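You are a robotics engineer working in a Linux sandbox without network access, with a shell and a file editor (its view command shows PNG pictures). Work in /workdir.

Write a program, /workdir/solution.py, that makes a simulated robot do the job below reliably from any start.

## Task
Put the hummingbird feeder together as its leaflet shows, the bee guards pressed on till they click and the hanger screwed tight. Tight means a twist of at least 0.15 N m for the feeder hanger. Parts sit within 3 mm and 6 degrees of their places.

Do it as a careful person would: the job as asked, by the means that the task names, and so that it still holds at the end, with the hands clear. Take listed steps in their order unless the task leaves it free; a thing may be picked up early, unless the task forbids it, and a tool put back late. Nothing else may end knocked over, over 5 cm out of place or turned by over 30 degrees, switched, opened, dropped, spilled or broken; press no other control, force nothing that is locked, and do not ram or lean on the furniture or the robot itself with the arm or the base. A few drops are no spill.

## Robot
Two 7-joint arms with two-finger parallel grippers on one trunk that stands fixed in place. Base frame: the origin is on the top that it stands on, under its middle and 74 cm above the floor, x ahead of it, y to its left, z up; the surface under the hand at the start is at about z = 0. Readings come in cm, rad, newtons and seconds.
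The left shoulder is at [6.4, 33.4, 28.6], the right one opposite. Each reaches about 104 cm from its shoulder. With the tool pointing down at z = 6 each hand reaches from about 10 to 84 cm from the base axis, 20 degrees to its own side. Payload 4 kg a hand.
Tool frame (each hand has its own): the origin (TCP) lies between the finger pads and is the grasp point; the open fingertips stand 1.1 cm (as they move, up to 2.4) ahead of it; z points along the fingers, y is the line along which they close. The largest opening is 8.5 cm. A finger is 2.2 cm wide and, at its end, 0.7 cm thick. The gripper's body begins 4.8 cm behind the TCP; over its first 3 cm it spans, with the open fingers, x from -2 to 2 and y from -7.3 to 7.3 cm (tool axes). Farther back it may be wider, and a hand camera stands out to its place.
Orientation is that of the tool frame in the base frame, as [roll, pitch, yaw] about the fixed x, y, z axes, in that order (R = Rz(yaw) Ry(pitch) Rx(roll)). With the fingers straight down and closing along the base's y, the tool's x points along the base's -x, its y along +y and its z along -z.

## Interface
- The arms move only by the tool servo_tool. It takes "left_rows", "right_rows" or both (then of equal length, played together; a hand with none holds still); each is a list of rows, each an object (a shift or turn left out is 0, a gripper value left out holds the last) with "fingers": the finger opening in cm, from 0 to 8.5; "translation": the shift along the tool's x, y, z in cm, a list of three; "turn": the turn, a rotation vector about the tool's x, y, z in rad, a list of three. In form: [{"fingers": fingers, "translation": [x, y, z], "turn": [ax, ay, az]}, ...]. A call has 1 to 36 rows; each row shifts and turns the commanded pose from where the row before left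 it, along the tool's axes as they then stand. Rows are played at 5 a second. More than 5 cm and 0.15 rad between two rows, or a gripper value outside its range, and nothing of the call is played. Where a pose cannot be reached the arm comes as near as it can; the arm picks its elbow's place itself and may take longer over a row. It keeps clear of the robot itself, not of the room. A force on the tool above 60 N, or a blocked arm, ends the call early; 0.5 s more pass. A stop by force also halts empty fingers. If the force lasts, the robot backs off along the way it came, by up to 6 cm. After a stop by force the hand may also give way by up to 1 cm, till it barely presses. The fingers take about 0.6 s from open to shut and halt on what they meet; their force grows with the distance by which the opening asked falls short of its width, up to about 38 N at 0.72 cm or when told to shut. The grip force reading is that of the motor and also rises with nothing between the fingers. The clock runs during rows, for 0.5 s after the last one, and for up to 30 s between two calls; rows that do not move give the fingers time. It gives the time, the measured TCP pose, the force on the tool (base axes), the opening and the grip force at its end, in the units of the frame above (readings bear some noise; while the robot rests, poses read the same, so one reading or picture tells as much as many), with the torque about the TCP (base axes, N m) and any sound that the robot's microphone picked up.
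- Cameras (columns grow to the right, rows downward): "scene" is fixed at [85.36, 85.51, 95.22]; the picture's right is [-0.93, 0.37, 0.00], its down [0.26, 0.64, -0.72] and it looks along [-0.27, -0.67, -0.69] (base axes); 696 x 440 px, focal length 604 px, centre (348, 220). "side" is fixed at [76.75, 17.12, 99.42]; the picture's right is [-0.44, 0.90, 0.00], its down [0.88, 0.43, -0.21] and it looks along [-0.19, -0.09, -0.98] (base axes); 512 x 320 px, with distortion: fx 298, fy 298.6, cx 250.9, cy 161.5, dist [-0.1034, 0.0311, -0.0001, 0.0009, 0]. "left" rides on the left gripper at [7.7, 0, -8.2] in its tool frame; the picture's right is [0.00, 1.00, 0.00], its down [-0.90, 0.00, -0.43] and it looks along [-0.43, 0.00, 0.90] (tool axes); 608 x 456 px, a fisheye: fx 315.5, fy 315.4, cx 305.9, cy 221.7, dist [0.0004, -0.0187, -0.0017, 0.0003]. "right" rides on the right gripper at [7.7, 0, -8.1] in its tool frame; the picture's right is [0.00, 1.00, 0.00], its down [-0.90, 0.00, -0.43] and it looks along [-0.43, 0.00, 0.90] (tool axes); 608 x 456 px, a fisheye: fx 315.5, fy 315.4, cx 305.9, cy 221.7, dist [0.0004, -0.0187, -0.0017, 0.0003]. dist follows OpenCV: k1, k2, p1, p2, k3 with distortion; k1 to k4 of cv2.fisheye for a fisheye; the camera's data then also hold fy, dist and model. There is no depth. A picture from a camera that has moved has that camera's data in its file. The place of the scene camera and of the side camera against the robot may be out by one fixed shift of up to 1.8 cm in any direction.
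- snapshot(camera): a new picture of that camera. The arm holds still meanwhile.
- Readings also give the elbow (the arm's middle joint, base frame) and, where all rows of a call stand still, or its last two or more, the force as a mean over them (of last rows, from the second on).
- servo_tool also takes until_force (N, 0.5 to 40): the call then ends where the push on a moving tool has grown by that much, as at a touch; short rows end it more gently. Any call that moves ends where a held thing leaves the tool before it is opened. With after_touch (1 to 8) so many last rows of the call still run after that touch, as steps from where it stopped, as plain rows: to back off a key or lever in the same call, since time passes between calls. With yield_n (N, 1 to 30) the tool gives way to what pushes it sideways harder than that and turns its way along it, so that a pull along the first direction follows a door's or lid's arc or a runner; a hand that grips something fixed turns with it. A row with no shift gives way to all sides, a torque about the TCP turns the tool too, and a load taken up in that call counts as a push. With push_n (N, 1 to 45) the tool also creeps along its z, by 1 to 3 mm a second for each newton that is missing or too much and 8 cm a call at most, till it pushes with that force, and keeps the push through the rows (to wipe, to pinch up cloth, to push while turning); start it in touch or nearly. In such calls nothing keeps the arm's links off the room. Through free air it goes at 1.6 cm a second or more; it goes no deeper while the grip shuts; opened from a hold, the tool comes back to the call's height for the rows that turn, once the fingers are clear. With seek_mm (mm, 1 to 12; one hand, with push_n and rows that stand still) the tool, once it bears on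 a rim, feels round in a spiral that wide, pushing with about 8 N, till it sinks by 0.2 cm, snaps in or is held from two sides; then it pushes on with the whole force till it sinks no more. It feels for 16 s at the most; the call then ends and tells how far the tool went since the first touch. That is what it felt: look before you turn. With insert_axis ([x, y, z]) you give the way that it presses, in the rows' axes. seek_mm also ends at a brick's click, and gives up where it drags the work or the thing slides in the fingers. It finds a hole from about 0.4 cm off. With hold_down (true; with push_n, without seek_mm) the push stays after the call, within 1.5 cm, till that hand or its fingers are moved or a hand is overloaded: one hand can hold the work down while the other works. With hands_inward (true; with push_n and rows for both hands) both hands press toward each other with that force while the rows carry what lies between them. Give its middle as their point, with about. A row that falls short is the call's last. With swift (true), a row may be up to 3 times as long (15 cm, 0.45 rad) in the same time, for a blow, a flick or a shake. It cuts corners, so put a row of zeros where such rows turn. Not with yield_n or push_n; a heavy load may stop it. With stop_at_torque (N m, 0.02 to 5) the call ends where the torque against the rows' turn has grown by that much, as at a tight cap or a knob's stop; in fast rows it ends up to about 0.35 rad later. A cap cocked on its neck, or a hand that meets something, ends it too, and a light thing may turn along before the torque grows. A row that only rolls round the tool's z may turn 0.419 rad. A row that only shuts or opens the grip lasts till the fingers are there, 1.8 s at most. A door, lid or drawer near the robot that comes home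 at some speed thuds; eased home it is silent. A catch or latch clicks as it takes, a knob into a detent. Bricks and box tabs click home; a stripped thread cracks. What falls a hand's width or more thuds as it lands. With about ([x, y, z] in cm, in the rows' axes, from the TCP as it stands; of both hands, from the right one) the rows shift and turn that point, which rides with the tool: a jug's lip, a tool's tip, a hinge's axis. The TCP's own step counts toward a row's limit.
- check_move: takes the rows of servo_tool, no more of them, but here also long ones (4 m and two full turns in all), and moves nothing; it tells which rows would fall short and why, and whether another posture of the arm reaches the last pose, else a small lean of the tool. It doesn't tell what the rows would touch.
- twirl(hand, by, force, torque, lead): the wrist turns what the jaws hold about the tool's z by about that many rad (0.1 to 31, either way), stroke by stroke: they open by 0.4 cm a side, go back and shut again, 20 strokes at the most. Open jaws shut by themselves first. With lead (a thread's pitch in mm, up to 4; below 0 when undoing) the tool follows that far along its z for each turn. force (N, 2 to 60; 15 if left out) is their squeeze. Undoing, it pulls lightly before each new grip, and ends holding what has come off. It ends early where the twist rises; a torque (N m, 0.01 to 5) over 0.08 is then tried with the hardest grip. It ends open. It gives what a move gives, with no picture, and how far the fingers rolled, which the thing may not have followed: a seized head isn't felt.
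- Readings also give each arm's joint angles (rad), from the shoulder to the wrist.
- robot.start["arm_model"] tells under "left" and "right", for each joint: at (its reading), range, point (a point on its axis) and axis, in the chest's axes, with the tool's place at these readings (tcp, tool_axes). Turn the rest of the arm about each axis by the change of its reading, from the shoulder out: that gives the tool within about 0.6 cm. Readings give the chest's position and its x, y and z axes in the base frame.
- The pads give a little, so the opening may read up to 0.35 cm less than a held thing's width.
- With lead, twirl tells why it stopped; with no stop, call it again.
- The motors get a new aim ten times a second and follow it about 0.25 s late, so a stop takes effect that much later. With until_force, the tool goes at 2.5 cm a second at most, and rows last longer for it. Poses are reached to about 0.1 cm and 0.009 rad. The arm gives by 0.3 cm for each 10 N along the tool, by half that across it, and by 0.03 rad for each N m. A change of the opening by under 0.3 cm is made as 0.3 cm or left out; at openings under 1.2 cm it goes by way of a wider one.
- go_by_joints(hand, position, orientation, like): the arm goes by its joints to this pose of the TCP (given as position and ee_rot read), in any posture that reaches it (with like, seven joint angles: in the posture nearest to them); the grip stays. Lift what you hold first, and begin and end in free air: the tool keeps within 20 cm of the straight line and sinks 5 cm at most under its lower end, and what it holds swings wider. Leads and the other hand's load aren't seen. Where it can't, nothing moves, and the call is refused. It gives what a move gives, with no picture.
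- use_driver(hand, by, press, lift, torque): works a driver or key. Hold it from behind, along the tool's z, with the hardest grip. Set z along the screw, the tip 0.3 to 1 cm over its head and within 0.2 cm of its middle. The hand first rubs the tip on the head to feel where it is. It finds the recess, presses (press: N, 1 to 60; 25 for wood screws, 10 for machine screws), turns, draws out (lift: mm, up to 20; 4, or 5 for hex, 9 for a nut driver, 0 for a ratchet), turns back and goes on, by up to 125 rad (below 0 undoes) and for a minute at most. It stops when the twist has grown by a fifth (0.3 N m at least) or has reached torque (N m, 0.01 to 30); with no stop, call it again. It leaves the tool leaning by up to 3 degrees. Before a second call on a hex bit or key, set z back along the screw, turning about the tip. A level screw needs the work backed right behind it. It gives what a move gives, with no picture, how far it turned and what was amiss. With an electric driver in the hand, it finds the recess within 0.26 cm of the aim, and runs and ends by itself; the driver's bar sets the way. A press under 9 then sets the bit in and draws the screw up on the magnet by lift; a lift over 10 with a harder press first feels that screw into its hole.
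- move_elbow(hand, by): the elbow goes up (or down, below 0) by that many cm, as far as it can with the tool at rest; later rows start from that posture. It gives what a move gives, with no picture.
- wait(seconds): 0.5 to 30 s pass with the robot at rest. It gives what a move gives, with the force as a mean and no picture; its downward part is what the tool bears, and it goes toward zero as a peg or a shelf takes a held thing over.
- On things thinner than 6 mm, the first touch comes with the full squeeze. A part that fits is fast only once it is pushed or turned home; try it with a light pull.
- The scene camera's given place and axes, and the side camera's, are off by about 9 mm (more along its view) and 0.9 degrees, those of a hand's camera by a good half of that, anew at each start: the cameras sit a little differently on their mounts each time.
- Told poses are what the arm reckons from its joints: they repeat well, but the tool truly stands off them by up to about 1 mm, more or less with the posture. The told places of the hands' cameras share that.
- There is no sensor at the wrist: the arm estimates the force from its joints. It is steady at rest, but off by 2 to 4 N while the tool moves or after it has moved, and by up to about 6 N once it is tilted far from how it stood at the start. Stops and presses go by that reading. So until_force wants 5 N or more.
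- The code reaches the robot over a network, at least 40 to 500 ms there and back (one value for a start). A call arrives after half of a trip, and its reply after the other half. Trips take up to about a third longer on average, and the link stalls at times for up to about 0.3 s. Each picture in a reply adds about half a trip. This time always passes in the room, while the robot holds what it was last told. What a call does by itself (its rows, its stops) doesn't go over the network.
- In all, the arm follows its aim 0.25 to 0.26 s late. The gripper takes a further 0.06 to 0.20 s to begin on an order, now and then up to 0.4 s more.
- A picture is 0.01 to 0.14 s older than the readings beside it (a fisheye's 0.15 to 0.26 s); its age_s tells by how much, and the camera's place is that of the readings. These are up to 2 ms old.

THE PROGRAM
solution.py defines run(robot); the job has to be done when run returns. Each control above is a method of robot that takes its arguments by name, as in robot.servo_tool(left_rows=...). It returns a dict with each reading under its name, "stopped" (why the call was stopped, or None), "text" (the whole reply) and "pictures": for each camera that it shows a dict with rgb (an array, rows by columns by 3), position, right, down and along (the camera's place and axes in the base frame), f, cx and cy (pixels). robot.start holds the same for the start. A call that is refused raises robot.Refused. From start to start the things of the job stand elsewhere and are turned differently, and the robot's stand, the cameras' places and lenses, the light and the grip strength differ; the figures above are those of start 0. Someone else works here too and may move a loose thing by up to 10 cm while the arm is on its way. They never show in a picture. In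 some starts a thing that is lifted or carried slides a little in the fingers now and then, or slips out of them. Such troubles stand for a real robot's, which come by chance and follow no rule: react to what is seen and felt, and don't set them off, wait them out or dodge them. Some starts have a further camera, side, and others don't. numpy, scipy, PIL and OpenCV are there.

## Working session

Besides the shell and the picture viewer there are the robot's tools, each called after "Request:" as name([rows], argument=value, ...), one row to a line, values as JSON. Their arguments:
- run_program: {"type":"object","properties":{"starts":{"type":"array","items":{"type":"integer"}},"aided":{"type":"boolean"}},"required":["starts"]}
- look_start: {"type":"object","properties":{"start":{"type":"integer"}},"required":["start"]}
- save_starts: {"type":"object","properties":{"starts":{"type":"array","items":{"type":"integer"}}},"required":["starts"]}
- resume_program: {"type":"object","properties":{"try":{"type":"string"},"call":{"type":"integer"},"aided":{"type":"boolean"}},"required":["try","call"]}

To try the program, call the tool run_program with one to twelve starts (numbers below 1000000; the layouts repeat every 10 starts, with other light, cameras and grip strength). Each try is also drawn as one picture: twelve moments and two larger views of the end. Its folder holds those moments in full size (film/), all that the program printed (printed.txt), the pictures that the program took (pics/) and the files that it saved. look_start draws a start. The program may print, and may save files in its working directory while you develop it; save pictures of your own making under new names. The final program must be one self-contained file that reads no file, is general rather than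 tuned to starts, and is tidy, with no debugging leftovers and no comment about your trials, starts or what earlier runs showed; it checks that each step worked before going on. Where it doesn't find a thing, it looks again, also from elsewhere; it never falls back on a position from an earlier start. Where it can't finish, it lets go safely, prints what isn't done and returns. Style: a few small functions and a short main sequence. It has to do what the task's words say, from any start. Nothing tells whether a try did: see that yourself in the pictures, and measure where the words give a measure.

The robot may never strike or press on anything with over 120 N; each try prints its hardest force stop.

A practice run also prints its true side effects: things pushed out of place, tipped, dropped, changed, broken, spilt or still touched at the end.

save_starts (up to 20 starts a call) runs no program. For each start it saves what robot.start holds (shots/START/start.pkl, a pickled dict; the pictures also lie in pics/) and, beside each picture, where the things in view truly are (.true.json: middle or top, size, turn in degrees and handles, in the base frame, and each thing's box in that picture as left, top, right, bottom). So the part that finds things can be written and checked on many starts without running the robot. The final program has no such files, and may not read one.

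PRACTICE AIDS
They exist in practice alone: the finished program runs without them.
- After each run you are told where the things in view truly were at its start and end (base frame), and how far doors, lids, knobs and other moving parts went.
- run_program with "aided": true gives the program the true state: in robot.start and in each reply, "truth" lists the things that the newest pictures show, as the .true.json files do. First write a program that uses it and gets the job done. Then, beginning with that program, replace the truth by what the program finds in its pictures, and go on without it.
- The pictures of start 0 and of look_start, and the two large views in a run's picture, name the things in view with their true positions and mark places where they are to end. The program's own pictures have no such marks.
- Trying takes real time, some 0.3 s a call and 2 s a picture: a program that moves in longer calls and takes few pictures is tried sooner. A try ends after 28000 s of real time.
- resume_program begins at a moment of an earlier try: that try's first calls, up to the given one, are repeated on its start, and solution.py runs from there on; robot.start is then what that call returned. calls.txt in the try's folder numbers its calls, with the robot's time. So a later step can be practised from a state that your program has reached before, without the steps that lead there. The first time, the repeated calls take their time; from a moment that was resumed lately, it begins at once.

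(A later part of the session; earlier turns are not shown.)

```bash
cd /workdir; grep -v "seated\|agree" runs/013_start5/printed.txt | cut -c1-190 | head -n 150
```

```text
== 0.0 ready []
== 0.0 ready []
== 9.0 get_bearings [0.00]
  BA [0.267, -0.094, -0.791, 0.0, 0.009, 0.015, 45.639, -31.17, 0.029, 0.493] [0.3 0.1 0.1 0.2 0.7 0.2 0.2 0.4 0.2 0.1 0.1 0.1 0.3 0.2 0.3 0.3 0.5 0.3 0.4 0.2]
== 49.3 put_cover [F]
  . measure [v12 cover [ 45.52 -31.19   0.  ]] -> [[ 45.61 -31.22   0.  ] 0.00] share 1.00 TRUE [45.6, -31.2] z0.0 yaw 119.0 tilt 0
  . best_grip [cover [ 45.61 -31.22   0.  ] 0.00 []] -> [0.00 0.00] 
  . measure [v13 cover [ 45.61 -31.22   0.  ]] -> [[ 45.56 -31.15   0.  ] 0.00] share 1.00 TRUE [45.6, -31.2] z0.0 yaw 119.0 tilt 0
  . measure [v14 cover [ 45.57 -31.15   0.  ]] -> [[ 45.52 -31.12   0.  ] 0.00] share 1.00 TRUE [45.6, -31.2] z0.0 yaw 119.0 tilt 0
  . check_hold [R v14 0.35] -> None off [-0.03 -0.04  3.62] turn 0.00 w 2.87
  . measure [v15 cover [ 45.15 -19.65   7.99]] -> [[ 45.12 -19.65   7.99] 0.00] share 0.96 TRUE [45.2, -19.8] z7.9 yaw 119.0 tilt 1
  . check_hold [R v15 0.20] -> None off [-0.06 -0.03  3.62] turn 0.00 w 2.87
  . stud_place [v15 [48.11 -4.08  0.  ]] -> [48.17 -4.19  0.  ] share 0.75 TRUE [47.9, -4.2] z0.0 yaw 61.0 tilt 0
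    > 92.0 r [48.2  -4.19  9.59] F [-1.1 -0.4 -0.4] T [ 0.3  -0.02 -0.12] w 2.87 stopped in row 8 (right hand): the force on the tool changed by as muc 
  . lower [R [48.17 -4.19  2.8 ] 6.80] -> None 
  . inspect [R F] -> v16 [48.3  -4.26  2.8 ] spoke 27.0 share 1.00 TRUE [48.3, -4.2] z2.8 yaw 118.0 tilt 0
  . stud_place [v16 [48.3  -4.26  2.8 ]] -> [48.29 -4.25  0.  ] share 1.00 TRUE [48.3, -4.3] z0.0 yaw 61.0 tilt 0
== 101.2 ready []
== 17.3 get_bearings [2.80]
  BA [-0.483, -0.256, -1.395, -0.001, -0.001, 0.002, 48.172, -4.457, 2.821, 0.477] [0.1 0.2 0.6 0.1 0.5 0.3 0.5 0.6 0.1 0.1 0.1 0.1 0.3 0.3 0.3 0.4 0.2 0.3 0.6 0.3]
== 136.9 put_all [F flower]
  . inspect [L F] -> v25 [48.16 -4.51  2.8 ] spoke 27.2 share 0.99 TRUE [48.3, -4.2] z2.8 yaw 118.0 tilt 0
  . measure [v29 flower [45.95 10.58 -0.  ]] -> [[46.04 10.56 -0.  ] -0.60] share 1.00 TRUE [46.2, 10.8] z0.0 yaw 128.0 tilt 0
  . best_grip [flower [46.04 10.56 -0.  ] -0.60 [arr arr arr arr arr arr arr arr]] -> [-0.29 -0.25] 
  . measure [v30 flower [46.04 10.56 -0.  ]] -> [[46.03 10.62 -0.  ] -0.62] share 1.00 TRUE [46.2, 10.8] z0.0 yaw 128.0 tilt 0
  . measure [v31 flower [46.03 10.62  0.  ]] -> [[46.03 10.59  0.  ] 0.61] share 1.00 TRUE [46.1, 10.8] z0.0 yaw 128.0 tilt 0
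  . check_hold [L v31 0.35] -> None off [-0.11  0.04  2.82] turn 0.90 w 3.39
  . measure [v32 flower [46.05  2.13  8.05]] -> [[46.05  2.11  8.05] 0.47] share 1.00 TRUE [46.2, 2.3] z8.0 yaw 120.0 tilt 0
  . check_hold [L v32 0.20] -> None off [-0.1   0.05  2.82] turn 0.90 w 3.39
  . lower [L [49.7   0.48  3.97] 5.80] -> None 
  . inspect [L F] -> v33 [48.14 -4.51  2.8 ] spoke 27.5 share 1.00 TRUE [48.3, -4.2] z2.8 yaw 118.0 tilt 0
  . measure [v37 flower [56.06  9.69 -0.  ]] -> [[56.09  9.74 -0.  ] -0.12] share 1.00 TRUE [56.2, 10.0] z0.0 yaw 83.0 tilt 0
  . best_grip [flower [56.09  9.74 -0.  ] -0.12 [arr arr arr arr arr arr arr arr]] -> [0.19 0.25] 
  . measure [v38 flower [56.09  9.74 -0.  ]] -> [[56.03  9.8  -0.  ] -0.14] share 1.00 TRUE [56.2, 10.0] z0.0 yaw 83.0 tilt 0
  . measure [v39 flower [56.02  9.8   0.  ]] -> [[56.01  9.83  0.  ] -0.09] share 1.00 TRUE [56.2, 10.0] z0.0 yaw 83.0 tilt 0
  . check_hold [L v39 0.35] -> None off [0.07 0.02 2.88] turn -0.28 w 3.45
  . measure [v40 flower [40.36 -5.69  8.03]] -> [[40.33 -5.7   8.03] 0.46] share 1.00 TRUE [40.6, -5.5] z8.0 yaw 116.0 tilt 0
  . check_hold [L v40 0.20] -> None off [0.04 0.02 2.89] turn -0.30 w 3.45
  . lower [L [43.19 -2.91  3.97] 5.80] -> None 
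  . inspect [L F] -> v41 [48.19 -4.52  2.8 ] spoke 27.3 share 0.97 TRUE [48.4, -4.2] z2.8 yaw 118.0 tilt 0
  . measure [v45 flower [58.4  21.28  0.  ]] -> [[58.48 21.25  0.  ] 0.37] share 1.00 TRUE [58.6, 21.5] z0.0 yaw 112.0 tilt 0
  . best_grip [flower [58.48 21.25  0.  ] 0.37 [arr arr arr arr arr arr arr arr]] -> [0.06 0.00] 
  . measure [v46 flower [58.48 21.25  0.  ]] -> [[58.47 21.33  0.  ] 0.37] share 1.00 TRUE [58.6, 21.5] z0.0 yaw 112.0 tilt 0
  . measure [v47 flower [58.48 21.32  0.  ]] -> [[58.45 21.25  0.  ] 0.43] share 1.00 TRUE [58.6, 21.5] z0.0 yaw 112.0 tilt 0
  . check_hold [L v47 0.35] -> None off [-0.03  0.03  2.57] turn 0.37 w 3.45
  . measure [v48 flower [42.62 -9.94  8.05]] -> [[42.68 -9.93  8.05] 0.59] share 0.93 TRUE [42.9, -9.8] z8.0 yaw 115.0 tilt 0
  . check_hold [L v48 0.20] -> None off [0.02 0.03 2.57] turn 0.48 w 3.45
  . lower [L [46.63 -9.38  3.97] 5.80] -> None 
  . inspect [L F] -> v49 [48.18 -4.51  2.8 ] spoke 27.2 share 0.97 TRUE [48.4, -4.3] z2.8 yaw 118.0 tilt 0
  . measure [v53 flower [45.83 17.63  0.  ]] -> [[45.91 17.63  0.  ] -0.63] share 1.00 TRUE [46.0, 17.9] z0.0 yaw 127.0 tilt 0
  . best_grip [flower [45.91 17.63  0.  ] -0.63 [arr arr arr arr arr arr arr]] -> [-0.31 0.00] 
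  ! measure [v54 flower [45.91 17.63  0.  ]] the flower is not where it was
put_all: the flower is not where it was
  . inspect [L F] -> v55 [48.17 -4.52  2.8 ] spoke 27.5 share 0.99 TRUE [48.4, -4.3] z2.8 yaw 118.0 tilt 0
  . measure [v59 flower [41.46 20.15 -0.  ]] -> [[41.51 20.12 -0.  ] 0.62] share 1.00 TRUE [41.6, 20.3] z0.0 yaw 126.0 tilt 0
  . best_grip [flower [41.51 20.12 -0.  ] 0.62 [arr arr arr arr]] -> [0.30 0.00] 
  . measure [v60 flower [41.51 20.12 -0.  ]] -> [[41.45 20.12 -0.  ] 0.62] share 1.00 TRUE [41.6, 20.3] z0.0 yaw 126.0 tilt 0
  . measure [v61 flower [41.45 20.12 -0.  ]] -> [[41.45 20.07 -0.  ] -0.59] share 1.00 TRUE [41.6, 20.3] z0.0 yaw 126.0 tilt 0
  . check_hold [L v61 0.35] -> None off [-0.03  0.04  2.61] turn -0.89 w 3.39
  . measure [v62 flower [39.29 -3.35  7.98]] -> [[39.3  -3.36  7.98] 0.60] share 0.76 TRUE [39.5, -3.2] z8.0 yaw 115.0 tilt 0
  . check_hold [L v62 0.20] -> None off [-0.02  0.04  2.61] turn 0.49 w 3.39
    > 345.7 l [43.31 -2.86  7.67] F [-1.1  0.9  0. ] T [ 0.   -0.16  0.18] w 3.39 stopped in row 8 (left hand): the force on the tool changed by as much 
    > 346.9 l [43.31 -2.86  7.67] F [-0.9  0.8  0.5] T [ 0.09 -0.17  0.19] w 3.39 stopped in row 3 (left hand): the force on the tool changed by as much 
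    > 350.8 l [43.39 -2.89  7.65] F [ 0.2  0.6 -0.1] T [0.04 0.16 0.25] w 3.39 stopped in row 8 (left hand): the force on the tool changed by as much 
    > 352.1 l [43.39 -2.89  7.65] F [0.5 0.8 0.3] T [-0.01  0.22  0.24] w 3.39 stopped in row 3 (left hand): the force on the tool changed by as much 
    > 355.3 l [43.31 -2.81  7.67] F [0.1 1.1 0.1] T [-0.04  0.01 -0.08] w 3.39 stopped in row 8 (left hand): the force on the tool changed by as much 
    > 356.5 l [43.31 -2.81  7.67] F [0.2 0.9 0. ] T [-0.01 -0.04  0.02] w 3.39 stopped in row 3 (left hand): the force on the tool changed by as much 
    > 361.3 l [43.2  -2.82  7.65] F [-0.2  1.   0.9] T [-0.02  0.02  0.13] w 3.39 stopped in row 9 (left hand): the force on the tool changed by as much 
    > 362.6 l [43.19 -2.78  7.65] F [0. 1. 0.] T [-0.12  0.01  0.16] w 3.39 stopped in row 3 (left hand): the force on the tool changed by as much 
    > 367.3 l [43.21 -2.86  7.67] F [0.3 1.3 0.3] T [-0.03  0.05  0.12] w 3.39 stopped in row 9 (left hand): the force on the tool changed by as much 
    > 368.6 l [43.22 -2.86  7.67] F [0.  1.4 0.4] T [-0.08  0.04  0.15] w 3.39 stopped in row 3 (left hand): the force on the tool changed by as much 
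    > 373.3 l [43.24 -2.98  7.64] F [ 0.4  1.1 -0.1] T [-0.08  0.18  0.18] w 3.39 stopped in row 8 (left hand): the force on the tool changed by as much 
    > 374.5 l [43.24 -2.99  7.64] F [0.6 0.7 0.4] T [0.   0.13 0.14] w 3.39 stopped in row 3 (left hand): the force on the tool changed by as much 
    > 377.6 l [43.26 -2.99  7.66] F [-0.4  0.7  0.4] T [ 0.   -0.07  0.17] w 3.39 stopped in row 8 (left hand): the force on the tool changed by as much 
    > 378.8 l [43.29 -3.01  7.65] F [0.1 0.6 0.4] T [0.08 0.02 0.13] w 3.39 stopped in row 3 (left hand): the force on the tool changed by as much 
    > 383.6 l [43.5  -2.87  7.63] F [0.6 0.8 0.6] T [0.2  0.11 0.09] w 3.39 stopped in row 9 (left hand): the force on the tool changed by as much 
    > 384.9 l [43.5  -2.88  7.63] F [0.6 0.4 0.3] T [0.17 0.07 0.09] w 3.39 stopped in row 3 (left hand): the force on the tool changed by as much 
    > 388.0 l [43.46 -2.74  7.65] F [-0.5  0.1  0.4] T [ 0.15 -0.12  0.15] w 3.39 stopped in row 8 (left hand): the force on the tool changed by as much 
    > 389.2 l [43.46 -2.74  7.65] F [-0.8  0.1  0. ] T [ 0.21 -0.2   0.08] w 3.39 stopped in row 3 (left hand): the force on the tool changed by as much 
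    > 393.1 l [43.24 -2.66  7.65] F [-1.   0.1  0.9] T [ 0.15 -0.08  0.14] w 3.39 stopped in row 8 (left hand): the force on the tool changed by as much 
    > 394.5 l [43.26 -2.67  7.66] F [-0.7  0.5  1.1] T [ 0.06 -0.15  0.13] w 3.39 stopped in row 3 (left hand): the force on the tool changed by as much 
    > 398.5 l [43.11 -2.76  7.63] F [ 0.9  0.9 -0.6] T [-0.01  0.05  0.14] w 3.39 stopped in row 9 (left hand): the force on the tool changed by as much 
    > 399.7 l [43.11 -2.75  7.63] F [ 0.4  0.5 -1.3] T [-0.02 -0.05  0.11] w 3.39 stopped in row 3 (left hand): the force on the tool changed by as much 
    > 403.7 l [43.03 -2.88  7.65] F [ 0.3  0.1 -1.2] T [0.26 0.08 0.1 ] w 3.39 stopped in row 9 (left hand): the force on the tool changed by as much 
    > 405.1 l [43.02 -2.87  7.65] F [ 0.1  0.6 -1. ] T [0.08 0.06 0.09] w 3.39 stopped in row 4 (left hand): the force on the tool changed by as much 
    > 409.9 l [43.09 -3.12  7.66] F [ 0.9 -0.4  1.1] T [0.14 0.15 0.08] w 3.39 stopped in row 9 (left hand): the force on the tool changed by as much 
    > 411.1 l [43.12 -3.12  7.66] F [ 1.1 -0.3  0.7] T [0.07 0.13 0.04] w 3.39 stopped in row 3 (left hand): the force on the tool changed by as much 
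    > 416.0 l [43.22 -3.1   7.65] F [-0.4  0.7  0. ] T [-0.03  0.    0.27] w 3.39 stopped in row 9 (left hand): the force on the tool changed by as much 
    > 417.2 l [43.22 -3.1   7.65] F [-0.8  0.9  0.2] T [-0.06 -0.07  0.19] w 3.39 stopped in row 3 (left hand): the force on the tool changed by as much 
    > 422.0 l [43.34 -2.99  7.63] F [0.6 1.2 0.2] T [-0.08  0.2   0.06] w 3.39 stopped in row 8 (left hand): the force on the tool changed by as much 
    > 423.2 l [43.34 -2.99  7.63] F [0.9 1.6 0.1] T [-0.2   0.29  0.18] w 3.39 stopped in row 3 (left hand): the force on the tool changed by as much 
  ! lower [L [43.23 -2.91  3.97] 5.80] the flower does not go down
put_all: the flower does not go down
  . inspect [L F] -> v63 [48.28 -4.53  2.8 ] spoke 28.8 share 0.90 TRUE [48.5, -4.3] z2.8 yaw 119.0 tilt 0
  . measure [v67 flower [41.39 20.15 -0.  ]] -> [[41.42 20.15 -0.  ] 0.61] share 1.00 TRUE [41.5, 20.3] z0.0 yaw 125.0 tilt 0
  . best_grip [flower [41.42 20.15 -0.  ] 0.61 [arr arr arr arr arr arr arr arr]] -> [0.30 0.00] 
  . measure [v68 flower [41.42 20.15 -0.  ]] -> [[41.38 20.18 -0.  ] 0.60] share 1.00 TRUE [41.5, 20.3] z0.0 yaw 125.0 tilt 0
  . measure [v69 flower [41.38 20.18  0.  ]] -> [[41.39 20.08  0.  ] -0.57] share 1.00 TRUE [41.5, 20.3] z0.0 yaw 125.0 tilt 0
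  . check_hold [L v69 0.35] -> None off [-0.02  0.01  2.55] turn -0.87 w 3.45
  . measure [v70 flower [49.37 -6.41  8.06]] -> [[49.43 -6.41  8.06] 0.53] share 1.00 TRUE [49.6, -6.2] z8.0 yaw 115.0 tilt 0
  . check_hold [L v70 0.20] -> None off [0.04 0.02 2.55] turn 0.42 w 3.45
  . lower [L [53.3  -5.91  3.97] 5.80] -> None 
  . inspect [L F] -> v71 [48.3  -4.55  2.8 ] spoke 28.8 share 0.99 TRUE [48.5, -4.3] z2.8 yaw 119.0 tilt 0
== 485.3 put_all [F bee guard]
  . inspect [L F] -> v72 [48.31 -4.53  2.8 ] spoke 28.8 share 0.97 TRUE [48.5, -4.3] z2.8 yaw 119.0 tilt 0
  . measure [v76 bee guard [39.98  9.54  0.  ]] -> [[40.02  9.54  0.  ] 0.00] share 0.68 TRUE [40.1, 9.7] z0.0 yaw 105.0 tilt 0
  . best_grip [bee guard [40.02  9.54  0.  ] 0.00 [arr arr arr arr arr arr]] -> [-0.20 0.00] 
  . measure [v77 bee guard [40.02  9.54  0.  ]] -> [[39.98  9.57  0.  ] 0.00] share 0.92 TRUE [40.1, 9.7] z0.0 yaw 105.0 tilt 0
  . measure [v78 bee guard [39.98  9.57  0.  ]] -> [[39.9   9.58  0.  ] 0.00] share 0.56 TRUE [40.1, 9.7] z0.0 yaw 105.0 tilt 0
  . check_hold [L v78 0.35] -> None off [-0.07  0.07  2.87] turn 0.20 w 1.39
  . measure [v79 bee guard [47.75  0.83  8.08]] -> [[47.78  0.85  8.08] 0.00] share 0.51 TRUE [47.9, 1.0] z8.1 yaw 105.0 tilt 0
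  . check_hold [L v79 0.20] -> None off [-0.04  0.05  2.87] turn 0.20 w 1.39
  . lower [L [49.77  0.53  4.9 ] 5.80] -> None 
  . inspect [L F] -> v80 [48.28 -4.52  2.8 ] spoke 28.8 share 0.97 TRUE [48.5, -4.2] z2.8 yaw 119.0 tilt 0
  . measure [v84 bee guard [37.73 21.3   0.  ]] -> [[37.81 21.28  0.  ] 0.00] share 0.67 TRUE [37.8, 21.5] z0.0 yaw 109.0 tilt 0
  . best_grip [bee guard [37.81 21.28  0.  ] 0.00 [arr arr arr arr arr]] -> [-0.20 0.00] 
  . measure [v85 bee guard [37.81 21.28  0.  ]] -> [[37.75 21.33  0.  ] 0.00] share 0.89 TRUE [37.8, 21.5] z0.0 yaw 109.0 tilt 0
  . measure [v86 bee guard [37.75 21.34  0.  ]] -> [[37.73 21.28  0.  ] 0.00] share 0.62 TRUE [37.8, 21.5] z0.0 yaw 109.0 tilt 0
  . check_hold [L v86 0.35] -> None off [0.   0.08 2.9 ] turn 0.20 w 1.45
  . measure [v87 bee guard [41.35 -2.6   8.05]] -> [[41.33 -2.6   8.05] 0.00] share 0.57 TRUE [41.5, -2.4] z8.1 yaw 109.0 tilt 0
  . check_hold [L v87 0.20] -> None off [-0.02  0.08  2.9 ] turn 0.20 w 1.45
  . lower [L [43.32 -2.99  4.9 ] 5.80] -> None 
  . inspect [L F] -> v88 [48.28 -4.53  2.8 ] spoke 28.5 share 0.93 TRUE [48.5, -4.2] z2.8 yaw 119.0 tilt 0
  . measure [v92 bee guard [32.28 11.31  0.  ]] -> [[32.32 11.28  0.  ] 0.00] share 0.62 TRUE [32.4, 11.5] z0.0 yaw 106.0 tilt 0
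  . best_grip [bee guard [32.32 11.28  0.  ] 0.00 [arr arr arr arr]] -> [0.00 0.00] 
  . measure [v93 bee guard [32.32 11.28  0.  ]] -> [[32.29 11.3   0.  ] 0.00] share 1.00 TRUE [32.4, 11.5] z0.0 yaw 106.0 tilt 0
  . measure [v94 bee guard [32.29 11.3   0.  ]] -> [[32.25 11.21  0.  ] 0.00] share 0.53 TRUE [32.4, 11.4] z0.0 yaw 107.0 tilt 0
  . check_hold [L v94 0.35] -> None off [-0.08  0.06  2.86] turn 0.00 w 1.39
  . measure [v95 bee guard [44.77 -9.58  8.06]] -> [[44.79 -9.54  8.06] 0.00] share 0.61 TRUE [45.0, -9.4] z8.1 yaw 108.0 tilt 0
  . check_hold [L v95 0.20] -> None off [-0.06  0.02  2.86] turn 0.00 w 1.39
  . lower [L [46.91 -9.42  4.9 ] 5.80] -> None 
  . inspect [L F] -> v96 [48.27 -4.52  2.8 ] spoke 28.8 share 0.90 TRUE [48.5, -4.3] z2.8 yaw 119.0 tilt 0
  . measure [v100 bee guard [33.35  5.38  0.  ]] -> [[33.42  5.41  0.  ] 0.00] share 0.71 TRUE [33.5, 5.6] z0.0 yaw 68.0 tilt 0
  . best_grip [bee guard [33.42  5.41  0.  ] 0.00 [arr arr arr]] -> [0.00 0.00] 
  . measure [v101 bee guard [33.42  5.41  0.  ]] -> [[33.36  5.45  0.  ] 0.00] share 0.93 TRUE [33.5, 5.6] z0.0 yaw 68.0 tilt 0
  . measure [v102 bee guard [33.36  5.45 -0.  ]] -> [[33.36  5.4  -0.  ] 0.00] share 0.62 TRUE [33.5, 5.6] z0.0 yaw 68.0 tilt 0
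  . check_hold [L v102 0.35] -> None off [0.03 0.06 2.79] turn 0.00 w 1.39
  . measure [v103 bee guard [51.24 -5.91  8.08]] -> [[51.24 -5.93  8.08] 0.00] share 0.62 TRUE [51.4, -5.7] z8.1 yaw 68.0 tilt 0
  . check_hold [L v103 0.20] -> None off [0.03 0.08 2.79] turn 0.00 w 1.39
    > 650.4 l [53.24 -5.82  7.66] F [-0.8  0.4  0.6] T [ 0.1  -0.05  0.05] w 1.39 stopped in row 7 (left hand): the force on the tool changed by as much 
  . lower [L [53.35 -5.87  4.9 ] 5.80] -> None 
  . inspect [L F] -> v104 [48.29 -4.52  2.8 ] spoke 29.0 share 0.96 TRUE [48.5, -4.3] z2.8 yaw 119.0 tilt 0
== 656.3 press_guard [F 0]
    > 657.3 l [45.16 -4.4  20.96] F [ 0.   0.8 -0.3] T [ 0.01  0.11 -0.05] w 2.55  
    > 658.1 l [45.32 -4.59 21.06] F [-0.2  0.  -0.6] T [ 0.18  0.1  -0.02] w 2.55  
  . inspect [L F] -> v105 [48.29 -4.53  2.8 ] spoke 29.0 share 0.94 TRUE [48.5, -4.3] z2.8 yaw 119.0 tilt 0
  . measure [v105 bee guard [49.72  0.47  4.9 ]] -> [[49.83  0.45  4.9 ] 0.00] share 0.64 TRUE [49.9, 0.7] z4.9 yaw 104.0 tilt 0
    > 660.7 l [45.31 -4.57 21.03] F [-0.2  0.  -0.6] T [ 0.18  0.08 -0.01] w 0.0  
    > 662.2 l [49.83  0.51 12.83] F [ 0.1  0.1 -0.3] T [0.02 0.03 0.01] w 0.0  
    > 664.2 l [49.82  0.48  9.53] F [-0.4  0.1 -0.4] T [-0.01 -0.02  0.06] w 0.0  
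```

View /workdir/runs/013_start5/film.png

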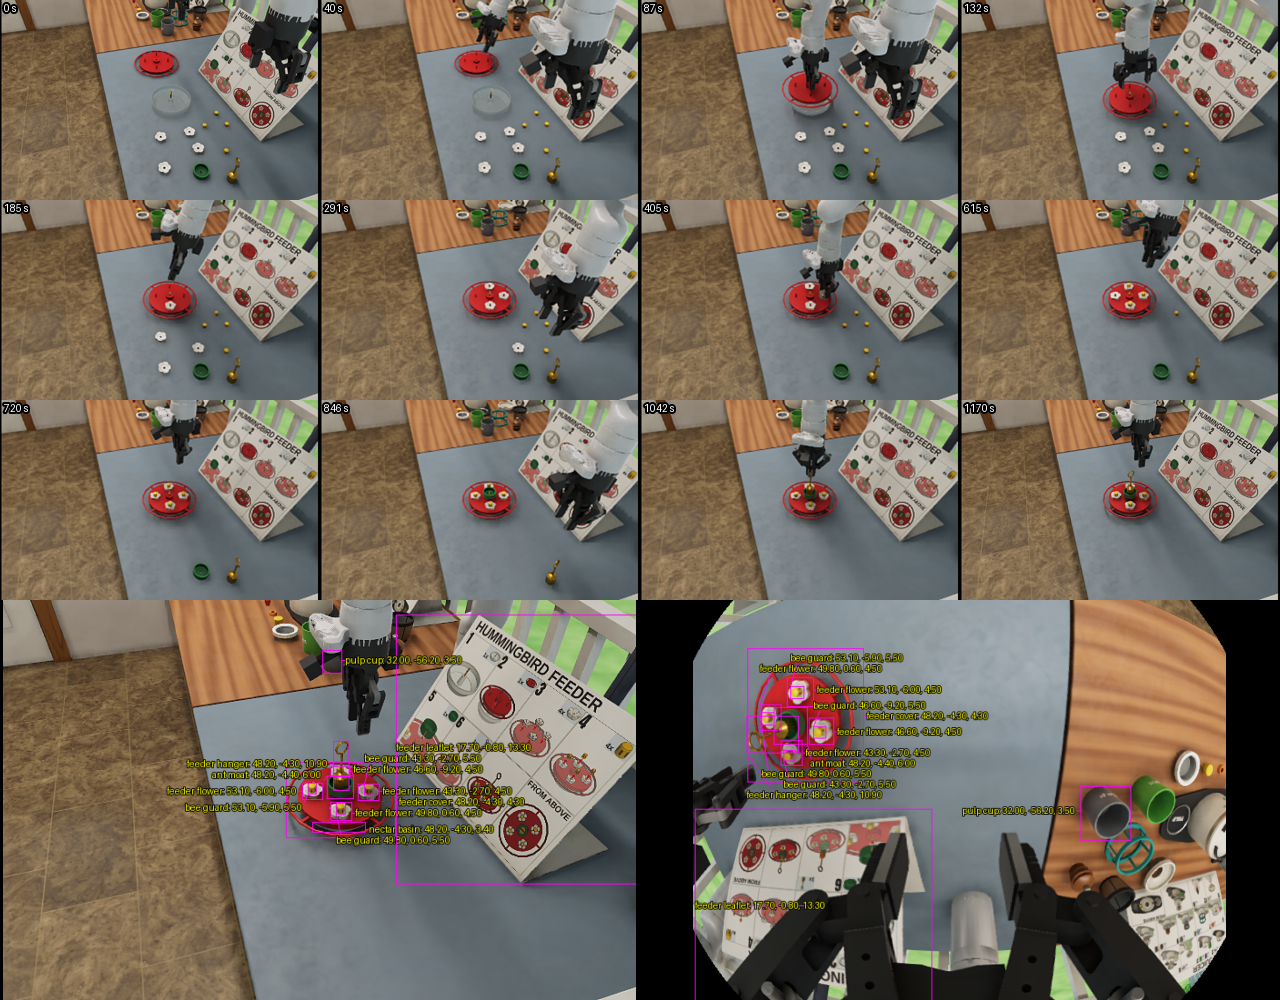

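```bash
cd /workdir && ls -l --time-style=full-iso solution.py runs/013_start5/view001.pkl runs/013_start5/view050.pkl runs/013_start5/view163.pkl runs/013_start5/film.png; du -sh runs/013_start5; ls runs/013_start5/pics | wc -l; df -h . | tail -1; grep "seated" runs/013_start5/printed.txt | cut -c1-150 | head -n 40;  grep "agree" runs/013_start5/printed.txt | cut -c1-200 | head -n 14
```

```text
-rw-r--r-- 1 agent agent 1671325 1970-01-01 00:00:00.000000000 +0000 runs/013_start5/film.png
-rw-r--r-- 1 agent agent  384186 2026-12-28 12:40:34.264102325 +0000 runs/013_start5/view001.pkl
-rw-r--r-- 1 agent agent  384756 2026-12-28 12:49:12.288563168 +0000 runs/013_start5/view050.pkl
-rw-r--r-- 1 agent agent  387220 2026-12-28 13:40:34.421083469 +0000 runs/013_start5/view163.pkl
-rw-r--r-- 1 agent agent   37931 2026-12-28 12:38:50.076042275 +0000 solution.py
125M	runs/013_start5
334
/dev/vda        252G  1.9G   80G   3% /
  . seated [v25 flower [49.75  0.44  3.97]] -> False score 0.00 off 1.17 TRUE [46.2, 10.8] z0.0 yaw 128.0 tilt 0
  . seated [v25 flower [43.21 -2.93  3.97]] -> False score 0.00 off 1.27 TRUE [46.2, 10.8] z0.0 yaw 128.0 tilt 0
  . seated [v25 flower [46.58 -9.46  3.97]] -> False score 0.00 off 1.25 TRUE [46.2, 10.8] z0.0 yaw 128.0 tilt 0
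  . seated [v25 flower [53.11 -6.1   3.97]] -> False score 0.00 off 0.11 TRUE [56.2, 10.0] z0.0 yaw 83.0 tilt 0
  . seated [v33 flower [49.7   0.45  3.97]] -> True score 0.88 off 0.00 TRUE [49.8, 0.7] z4.0 yaw 120.0 tilt 0
  . seated [v33 flower [43.18 -2.94  3.97]] -> False score 0.00 off 1.26 TRUE [49.8, 0.7] z4.0 yaw 120.0 tilt 0
  . seated [v33 flower [46.57 -9.47  3.97]] -> False score 0.00 off 1.24 TRUE [49.8, 0.7] z4.0 yaw 120.0 tilt 0
  . seated [v33 flower [53.1  -6.07  3.97]] -> False score 0.00 off 0.34 TRUE [49.8, 0.7] z4.0 yaw 120.0 tilt 0
  . seated [v41 flower [49.78  0.43  3.97]] -> True score 0.88 off 0.12 TRUE [49.8, 0.7] z4.0 yaw 120.0 tilt 0
  . seated [v41 flower [43.24 -2.93  3.97]] -> True score 0.56 off 0.00 TRUE [43.4, -2.7] z4.0 yaw 116.0 tilt 0
  . seated [v41 flower [46.61 -9.47  3.97]] -> False score 0.00 off 1.24 TRUE [43.4, -2.7] z4.0 yaw 116.0 tilt 0
  . seated [v41 flower [53.15 -6.1   3.97]] -> False score 0.00 off 0.62 TRUE [49.8, 0.7] z4.0 yaw 120.0 tilt 0
  . seated [v49 flower [49.76  0.44  3.97]] -> True score 0.88 off 0.12 TRUE [49.8, 0.7] z4.0 yaw 120.0 tilt 0
  . seated [v49 flower [43.22 -2.93  3.97]] -> True score 0.55 off 0.00 TRUE [43.4, -2.7] z4.0 yaw 116.0 tilt 0
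  . seated [v49 flower [46.59 -9.46  3.97]] -> True score 0.85 off 0.00 TRUE [46.8, -9.2] z4.0 yaw 115.0 tilt 0
  . seated [v49 flower [53.13 -6.1   3.97]] -> False score 0.00 off 1.02 TRUE [46.8, -9.2] z4.0 yaw 115.0 tilt 0
  . seated [v55 flower [49.73  0.44  3.97]] -> True score 0.89 off 0.00 TRUE [49.8, 0.7] z4.0 yaw 120.0 tilt 0
  . seated [v55 flower [43.21 -2.96  3.97]] -> False score 0.44 off 0.09 TRUE [43.4, -2.7] z4.0 yaw 116.0 tilt 0
  . seated [v55 flower [46.61 -9.48  3.97]] -> True score 0.85 off 0.13 TRUE [46.8, -9.2] z4.0 yaw 115.0 tilt 0
  . seated [v55 flower [53.13 -6.08  3.97]] -> False score 0.00 off 0.29 TRUE [46.8, -9.2] z4.0 yaw 115.0 tilt 0
  . seated [v63 flower [49.74  0.46  3.97]] -> True score 0.88 off 0.00 TRUE [49.9, 0.7] z4.0 yaw 121.0 tilt 0
  . seated [v63 flower [43.29 -3.07  3.97]] -> True score 0.52 off 0.09 TRUE [43.5, -2.9] z4.0 yaw 117.0 tilt 0
  . seated [v63 flower [46.83 -9.52  3.97]] -> True score 0.85 off 0.00 TRUE [47.1, -9.3] z4.0 yaw 116.0 tilt 0
  . seated [v63 flower [53.28 -5.98  3.97]] -> False score 0.00 off 1.09 TRUE [47.1, -9.3] z4.0 yaw 116.0 tilt 0
  . seated [v71 flower [49.75  0.44  3.97]] -> True score 0.88 off 0.00 TRUE [49.9, 0.7] z4.0 yaw 121.0 tilt 0
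  . seated [v71 flower [43.31 -3.09  3.97]] -> True score 0.52 off 0.09 TRUE [43.5, -2.9] z4.0 yaw 117.0 tilt 0
  . seated [v71 flower [46.84 -9.54  3.97]] -> True score 0.85 off 0.00 TRUE [47.1, -9.3] z4.0 yaw 116.0 tilt 0
  . seated [v71 flower [53.29 -6.    3.97]] -> True score 0.83 off 0.11 TRUE [53.5, -5.8] z4.0 yaw 115.0 tilt 0
  . seated [v72 bee guard [49.76  0.46  4.9 ]] -> False score 0.00 off 1.13 TRUE [40.1, 9.7] z0.0 yaw 105.0 tilt 0
  . seated [v72 bee guard [43.32 -3.07  4.9 ]] -> False score 0.00 off 1.22 TRUE [33.5, 5.6] z0.0 yaw 68.0 tilt 0
  . seated [v72 bee guard [46.85 -9.52  4.9 ]] -> False score 0.00 off 1.20 TRUE [33.5, 5.6] z0.0 yaw 68.0 tilt 0
  . seated [v72 bee guard [53.3  -5.98  4.9 ]] -> False score 0.00 off 1.08 TRUE [40.1, 9.7] z0.0 yaw 105.0 tilt 0
  . seated [v80 bee guard [49.73  0.47  4.9 ]] -> True score 0.98 off 0.11 TRUE [49.9, 0.8] z4.9 yaw 104.0 tilt 0
  . seated [v80 bee guard [43.29 -3.06  4.9 ]] -> False score 0.00 off 1.22 TRUE [49.9, 0.8] z4.9 yaw 104.0 tilt 0
  . seated [v80 bee guard [46.82 -9.51  4.9 ]] -> False score 0.00 off 1.20 TRUE [49.9, 0.8] z4.9 yaw 104.0 tilt 0
  . seated [v80 bee guard [53.27 -5.97  4.9 ]] -> False score 0.00 off 1.07 TRUE [49.9, 0.8] z4.9 yaw 104.0 tilt 0
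  . seated [v88 bee guard [49.75  0.46  4.9 ]] -> True score 0.95 off 0.11 TRUE [49.9, 0.8] z4.9 yaw 104.0 tilt 0
  . seated [v88 bee guard [43.29 -3.05  4.9 ]] -> True score 0.99 off 0.09 TRUE [43.5, -2.9] z4.9 yaw 109.0 tilt 0
  . seated [v88 bee guard [46.8  -9.51  4.9 ]] -> False score 0.00 off 1.20 TRUE [43.5, -2.9] z4.9 yaw 109.0 tilt 0
  . seated [v88 bee guard [53.26 -6.    4.9 ]] -> False score 0.00 off 1.07 TRUE [49.9, 0.8] z4.9 yaw 104.0 tilt 0
  . agree [[v9 v10 v11] cover 2.80] -> [[ 44.98 -30.86   2.8 ]] 
  . agree [[v9 v10 v11] cover 0.00] -> [[ 45.27 -31.19   0.  ]] 
  . agree [[v9 v10 v11] cover 0.00] -> [[ 45.27 -31.19   0.  ]] 
  . agree [[v9 v10 v11] basin 0.00] -> [[48.11 -4.08  0.  ] [ 27.3  -10.07  -0.  ]] 
  . agree [[v26 v27 v28] flower 0.00] -> [[46.03 10.5  -0.  ] [56.13  9.61 -0.  ] [58.65 21.21 -0.  ] [45.93 17.62 -0.  ]] 
  . agree [[v26 v27 v28] bee guard 0.00] -> [[37.77 21.36  0.  ] [33.24  5.38  0.  ] [39.93  9.48  0.  ] [32.26 11.35  0.  ]] 
  . agree [[v26 v27 v28] ant moat 0.00] -> [[48.5  25.75  0.  ]] 
  . agree [[v26 v27 v28] hanger 0.00] -> [[40.91 30.46 -0.  ]] 
  . agree [[v34 v35 v36] flower 0.00] -> [[56.14  9.62 -0.  ] [58.64 21.2   0.  ] [45.92 17.63 -0.  ]] 
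  . agree [[v34 v35 v36] bee guard 0.00] -> [[33.25  5.36  0.  ] [37.75 21.38  0.  ] [39.91  9.53  0.  ] [32.12 11.25  0.  ]] 
  . agree [[v34 v35 v36] ant moat 0.00] -> [[48.53 25.73  0.  ]] 
  . agree [[v34 v35 v36] hanger 0.00] -> [[40.92 30.46 -0.  ]] 
  . agree [[v42 v43 v44] flower 0.00] -> [[58.65 21.2  -0.  ] [45.92 17.64 -0.  ]] 
  . agree [[v42 v43 v44] bee guard 0.00] -> [[33.25  5.37  0.  ] [32.15 11.27  0.  ] [37.77 21.37  0.  ] [39.91  9.49  0.  ]] 
```

```bash
cd /workdir && grep -v "seated\|agree" runs/013_start5/printed.txt | cut -c1-170 | sed -n '151,260p' | sed 's/stopped in row.*much/STOP/; s/ T \[[^]]*\] w [0-9.]*//'
```

```text
    > 667.5 l [49.87  0.4   8.73] F [-0.9 -0.1  0.7] STOP 
    > 669.6 l [49.85  0.39  8.72] F [-0.4  0.   2.9]  
    > 670.6 l [49.85  0.37  8.7 ] F [-0.6  0.4  7.5]  
    > 671.6 l [49.84  0.36  8.68] F [-1.4  1.2 10.9]  
    > 672.6 l [49.84  0.38  8.68] F [-1.1 -0.1 13.7]  
    > 673.7 l [49.79  0.4   8.58] F [ 0.  -0.1 15.6]  snap
    > 674.7 l [49.83  0.38  8.72] F [-1.  -0.2 -0.2]  
    > 675.7 l [49.76  0.43 12.83] F [ 0.6  0.5 -1.8]  
== 675.7 press_guard [F 1]
    > 676.9 l [49.84  0.46 21.06] F [-0.2 -0.6  0.1]  
    > 677.9 l [45.26 -4.55 20.95] F [-0.5  1.  -1.1]  
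  . inspect [L F] -> v106 [48.27 -4.51  2.8 ] spoke 29.0 share 0.97 TRUE [48.4, -4.3] z2.8 yaw 119.0 tilt 0
  . measure [v106 bee guard [43.27 -3.08  4.9 ]] -> [[43.39 -3.08  4.9 ] 0.00] share 0.86 TRUE [43.5, -2.9] z4.9 yaw 109.0 tilt 0
    > 680.1 l [45.25 -4.56 20.95] F [-0.6  1.  -1.3]  
    > 681.3 l [43.43 -3.01 12.84] F [0.1 0.8 0. ]  
    > 683.2 l [43.3  -3.09  9.58] F [-0.6 -0.2 -0.3]  
    > 686.5 l [43.31 -3.12  8.73] F [-0.3  0.8  1. ] STOP 
    > 688.6 l [43.33 -3.12  8.72] F [-1.3  0.4  4.1]  
    > 689.7 l [43.33 -3.12  8.7 ] F [-1.5  0.8  9.1]  
    > 690.7 l [43.33 -3.13  8.69] F [-2.4  1.7 12.7]  
    > 691.7 l [43.32 -3.11  8.68] F [-2.5  0.8 15.7]  
    > 692.7 l [43.34 -3.11  8.66] F [-3.5  1.6 19.3]  
    > 693.7 l [43.31 -3.09  8.57] F [-3.4  0.6 22.4]  snap
    > 694.8 l [43.37 -3.15  8.8 ] F [-0.6  0.5 -0.5]  
    > 695.8 l [43.36 -3.18 12.82] F [-0.8  0.6 -1.5]  
== 695.8 press_guard [F 2]
    > 697.0 l [43.35 -3.2  21.03] F [-0.3  0.2 -0.4]  
    > 697.8 l [45.34 -4.48 20.97] F [ 0.5 -0.2 -0.7]  
  . inspect [L F] -> v107 [48.31 -4.56  2.8 ] spoke 29.0 share 0.97 TRUE [48.5, -4.3] z2.8 yaw 119.0 tilt 0
  . measure [v107 bee guard [46.88 -9.55  4.9 ]] -> [[46.96 -9.55  4.9 ] 0.00] share 0.82 TRUE [47.1, -9.3] z4.9 yaw 107.0 tilt 0
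    > 700.0 l [45.31 -4.46 20.95] F [ 0.3 -0.4 -0.7]  
    > 701.2 l [46.96 -9.61 12.92] F [1.3 0.3 0.5]  
    > 703.2 l [46.92 -9.47  9.49] F [ 0.  -0.2  0.6]  
    > 704.0 l [46.99 -9.64  9.56] F [-0.1  0.3 -0.5]  
    > 707.4 l [46.95 -9.58  8.74] F [-0.5  0.5  0.8] STOP 
    > 709.5 l [46.94 -9.56  8.73] F [-0.2  0.   2.5]  
    > 710.5 l [46.95 -9.57  8.71] F [-1.4  1.   7. ]  
    > 711.5 l [46.95 -9.58  8.7 ] F [-1.   1.3  9.7]  
    > 712.5 l [46.94 -9.56  8.7 ] F [-0.3  0.3 12. ]  
    > 713.5 l [46.95 -9.53  8.69] F [-1.  -0.2 14.8]  
    > 714.5 l [46.94 -9.48  8.66] F [-0.4  0.1 18.9]  
    > 715.6 l [46.91 -9.5   8.57] F [ 0.  -1.7 19.8]  snap
    > 716.6 l [47.02 -9.55  8.76] F [-0.7  1.   0.1]  
    > 717.6 l [46.95 -9.54 12.88] F [-0.9  0.4 -0.8]  
== 717.6 press_guard [F 3]
    > 719.0 l [47.05 -9.61 21.07] F [ 0.3 -0.1 -0.3]  
    > 720.0 l [45.2  -4.48 21.03] F [ 0.8  0.6 -0.2]  
  . inspect [L F] -> v108 [48.29 -4.55  2.8 ] spoke 29.0 share 0.96 TRUE [48.5, -4.3] z2.8 yaw 120.0 tilt 0
  . measure [v108 bee guard [53.29 -5.98  4.9 ]] -> [[53.31 -5.97  4.9 ] 0.00] share 1.00 TRUE [53.5, -5.7] z4.9 yaw 68.0 tilt 0
    > 722.2 l [45.25 -4.54 20.96] F [ 0.4  1.  -0.4]  
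    > 723.6 l [53.34 -5.95 12.81] F [-0.8  0.5 -0.2]  
    > 725.5 l [53.29 -5.98  9.59] F [ 0.  -1.1 -1.3]  
    > 728.7 l [53.34 -6.    8.71] F [-0.8 -0.5  0.6] STOP 
    > 730.8 l [53.34 -6.01  8.7 ] F [-0.4 -0.7  2.8]  
    > 731.8 l [53.32 -5.99  8.69] F [-0.4 -1.   6.8]  
    > 732.9 l [53.3  -5.97  8.68] F [ 0.1 -0.9  9.5]  
    > 733.9 l [53.3  -5.97  8.67] F [-0.6 -0.4 12.3]  
    > 734.9 l [53.29 -5.96  8.66] F [ 0.9 -0.8 15.3]  
    > 735.9 l [53.26 -5.95  8.65] F [-0.2 -1.1 18.5]  
    > 737.0 l [53.24 -5.94  8.64] F [ 0.  -1.  20.9]  
    > 738.0 l [53.22 -5.98  8.54] F [ 1.3 -1.9 22.3]  snap
    > 739.0 l [53.35 -5.99  8.78] F [-0.1 -0.9  0.7]  
    > 740.0 l [53.34 -6.01 12.82] F [ 0.6  0.8 -1.1]  
== 740.0 put_all [F ant moat]
  . inspect [L F] -> v109 [48.25 -4.53  2.8 ] spoke 29.0 share 0.96 TRUE [48.4, -4.3] z2.8 yaw 120.0 tilt 0
  . measure [v113 ant moat [48.34 25.75  0.  ]] -> [[48.42 25.72  0.  ] 0.00] share 0.75 TRUE [48.5, 26.0] z0.0 yaw 113.0 tilt 0
  . best_grip [ant moat [48.42 25.72  0.  ] 0.00 [arr arr arr]] -> [0.00 0.00] 
  . measure [v114 ant moat [48.42 25.72  0.  ]] -> [[48.39 25.75  0.  ] 0.00] share 0.89 TRUE [48.5, 26.0] z0.0 yaw 113.0 tilt 0
  . measure [v115 ant moat [48.39 25.75  0.  ]] -> [[48.39 25.68  0.  ] 0.00] share 0.56 TRUE [48.5, 25.9] z0.0 yaw 113.0 tilt 0
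  . check_hold [L v115 0.35] -> None off [0.02 0.05 2.76] turn 0.00 w 4.76
  . measure [v116 ant moat [43.24 -4.5   8.02]] -> [[43.24 -4.49  8.02] 0.00] share 0.72 TRUE [43.4, -4.3] z8.0 yaw 113.0 tilt 0
  . check_hold [L v116 0.20] -> None off [0.02 0.04 2.76] turn 0.00 w 4.76
  . stud_place [v116 [48.2 -4.5  2.8]] -> [48.25 -4.47  0.  ] share 0.88 TRUE [48.4, -4.3] z0.0 yaw 61.0 tilt 0
  . lower [L [48.25 -4.47  5.15] 6.80] -> None 
  . inspect [L F] -> v117 [48.23 -4.53  2.8 ] spoke 29.0 share 0.94 TRUE [48.4, -4.3] z2.8 yaw 120.0 tilt 0
== 786.9 put_all [F hanger]
  . inspect [L F] -> v118 [48.27 -4.53  2.8 ] spoke 29.2 share 0.97 TRUE [48.4, -4.3] z2.8 yaw 120.0 tilt 0
  . measure [v122 hanger [40.49 30.39 -0.  ]] -> [[40.3  30.32 -0.  ] 0.49] share 0.58 TRUE [40.8, 30.6] z0.0 yaw 74.0 tilt 0
  . best_grip [hanger [40.3  30.32 -0.  ] 0.49 [arr]] -> [0.49 0.00] 
  . measure [v123 hanger [40.3  30.32 -0.  ]] -> [[40.75 30.39 -0.  ] 1.29] share 0.71 TRUE [40.8, 30.6] z0.0 yaw 74.0 tilt 0
  ! measure [v124 hanger [40.75 30.39 -0.  ]] the hanger is not where it was
  ! check_hold [L v124 0.35] the hanger is not where it was
put_all: the hanger is not where it was
  . inspect [L F] -> v125 [48.24 -4.54  2.8 ] spoke 29.0 share 0.96 TRUE [48.4, -4.3] z2.8 yaw 120.0 tilt 0
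put_all: no hanger is in sight
  . inspect [L F] -> v129 [48.26 -4.53  2.8 ] spoke 29.0 share 0.93 TRUE [48.4, -4.3] z2.8 yaw 120.0 tilt 0
  . measure [v133 hanger [41.05 30.59 -0.  ]] -> [[40.85 30.59 -0.  ] 0.42] share 0.57 TRUE [41.4, 30.9] z0.0 yaw 28.0 tilt 0
  . best_grip [hanger [40.85 30.59 -0.  ] 0.42 [arr]] -> [0.42 0.00] 
  ! measure [v134 hanger [40.85 30.59 -0.  ]] the hanger is not where it was
put_all: the hanger is not where it was
  . inspect [L F] -> v135 [48.23 -4.54  2.8 ] spoke 29.0 share 0.94 TRUE [48.4, -4.3] z2.8 yaw 120.0 tilt 0
  . measure [v139 hanger [41.07 30.65 -0.  ]] -> [[40.82 30.59 -0.  ] 0.38] share 0.47 TRUE [41.4, 30.9] z0.0 yaw 28.0 tilt 0
  . best_grip [hanger [40.82 30.59 -0.  ] 0.38 [arr]] -> [0.38 0.00] 
  ! measure [v140 hanger [40.82 30.59 -0.  ]] the hanger is not where it was
put_all: the hanger is not where it was
  . inspect [L F] -> v141 [48.24 -4.53  2.8 ] spoke 29.0 share 0.96 TRUE [48.4, -4.3] z2.8 yaw 120.0 tilt 0
  . measure [v145 hanger [41.04 30.61 -0.  ]] -> [[40.83 30.59 -0.  ] 0.42] share 0.49 TRUE [41.4, 30.9] z0.0 yaw 28.0 tilt 0
  . best_grip [hanger [40.83 30.59 -0.  ] 0.42 [arr]] -> [0.42 0.00] 
  ! measure [v146 hanger [40.83 30.59 -0.  ]] the hanger is not where it was
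put_all: the hanger is not where it was
  . inspect [L F] -> v147 [48.21 -4.52  2.8 ] spoke 29.0 share 0.82 TRUE [48.4, -4.3] z2.8 yaw 120.0 tilt 0
  . measure [v151 hanger [41.1  30.67 -0.  ]] -> [[40.84 30.61 -0.  ] 0.42] share 0.54 TRUE [41.4, 30.9] z0.0 yaw 28.0 tilt 0
  . best_grip [hanger [40.84 30.61 -0.  ] 0.42 [arr]] -> [0.42 0.00] 
  ! measure [v152 hanger [40.84 30.61 -0.  ]] the hanger is not where it was
put_all: the hanger is not where it was
  . inspect [L F] -> v153 [48.23 -4.53  2.8 ] spoke 29.0 share 0.97 TRUE [48.4, -4.3] z2.8 yaw 120.0 tilt 0
  . measure [v157 hanger [41.07 30.68 -0.  ]] -> [[40.83 30.64 -0.  ] 0.38] share 0.49 TRUE [41.4, 30.9] z0.0 yaw 28.0 tilt 0
  . best_grip [hanger [40.83 30.64 -0.  ] 0.38 [arr]] -> [0.38 0.00] 
  . measure [v158 hanger [40.83 30.64 -0.  ]] -> [[41.35 30.66 -0.  ] 0.49] share 0.81 TRUE [41.4, 30.9] z0.0 yaw 28.0 tilt 0
  . measure [v159 hanger [41.35 30.66  0.  ]] -> [[41.39 30.57  0.  ] 0.42] share 0.85 TRUE [41.5, 30.8] z0.0 yaw 22.0 tilt 0
```

```bash
cd /workdir && python3 - <<'EOF'
import os,numpy as np
d='runs/013_start5'
C=[l.split() for l in open(d+'/calls.txt')]
sn=[(int(c[0]),float(c[1])) for c in C if c[3]=='snapshot']
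t=[os.path.getmtime(f'{d}/view{i+1:03d}.pkl') for i in range(len(sn))]
for a in list(range(0,160,8)):
    b=min(a+8,len(sn)-1)
    print(a+1,b+1,'real %.0f sim %.0f calls %d  ratio %.2f'%(t[b]-t[a],sn[b][1]-sn[a][1],sn[b][0]-sn[a][0],(t[b]-t[a])/(sn[b][1]-sn[a][1])))
print([ (round(t[i+1]-t[i],1),round(sn[i+1][1]-sn[i][1],1),sn[i+1][0]-sn[i][0]) for i in list(range(0,16))+list(range(117,126))+[160,161]])
EOF
ls runs/013_start5/pics | head; sed -n 1,30p runs/013_start5/calls.txt | tr '\n' ';'
```

```text
1 9 real 51 sim 34 calls 25  ratio 1.52
9 17 real 99 sim 56 calls 43  ratio 1.77
17 25 real 52 sim 31 calls 25  ratio 1.66
25 33 real 98 sim 48 calls 39  ratio 2.05
33 41 real 108 sim 49 calls 40  ratio 2.21
41 49 real 106 sim 45 calls 37  ratio 2.37
49 57 real 55 sim 32 calls 29  ratio 1.75
57 65 real 536 sim 133 calls 103  ratio 4.03
65 73 real 92 sim 44 calls 38  ratio 2.06
73 81 real 83 sim 44 calls 39  ratio 1.90
81 89 real 89 sim 40 calls 37  ratio 2.19
89 97 real 100 sim 41 calls 38  ratio 2.42
97 105 real 92 sim 43 calls 39  ratio 2.16
105 113 real 358 sim 96 calls 88  ratio 3.71
113 121 real 89 sim 43 calls 39  ratio 2.06
121 129 real 62 sim 38 calls 35  ratio 1.62
129 137 real 54 sim 29 calls 29  ratio 1.85
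137 145 real 53 sim 33 calls 30  ratio 1.60
145 153 real 69 sim 40 calls 33  ratio 1.74
153 161 real 118 sim 42 calls 39  ratio 2.80
[(4.7, 3.5, 3), (4.4, 2.7, 3), (7.7, 4.5, 3), (7.7, 4.2, 3), (6.6, 5.0, 3), (6.4, 4.8, 3), (7.5, 4.9, 3), (6.3, 4.1, 4), (5.5, 3.5, 3), (4.9, 2.8, 3), (8.8, 5.7, 4), (11.0, 6.3, 4), (10.2, 6.1, 6), (13.6, 6.5, 6), (33.8, 16.9, 12), (11.1, 8.0, 5), (4.9, 2.5, 3), (5.7, 3.1, 3), (6.6, 3.5, 3), (7.9, 4.4, 4), (7.5, 5.5, 4), (7.6, 5.0, 5), (13.2, 8.9, 7), (5.9, 2.6, 3), (4.1, 2.8, 3), (4.2, 2.3, 3), (1230.7, 185.6, 152)]
000_left.json
000_left.png
000_right.json
000_right.png
000_scene.json
000_scene.png
000_side.json
000_side.png
009_right.json
009_right.png
1 0.8 s servo_tool;2 9.0 s go_by_joints;3 9.8 s servo_tool;4 17.3 s go_by_joints;5 18.6 s servo_tool;6 19.7 s wait;7 19.8 s snapshot;8 22.1 s servo_tool;9 23.2 s wait;10 23.3 s snapshot;11 24.8 s servo_tool;12 25.9 s wait;13 26.0 s snapshot;14 29.3 s servo_tool;15 30.4 s wait;16 30.5 s snapshot;17 33.5 s servo_tool;18 34.6 s wait;19 34.7 s snapshot;20 38.5 s servo_tool;21 39.6 s wait;22 39.7 s snapshot;23 43.2 s servo_tool;24 44.4 s wait;25 44.5 s snapshot;26 48.2 s servo_tool;27 49.3 s wait;28 49.4 s snapshot;29 51.2 s servo_tool;30 52.2 s servo_tool;
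```

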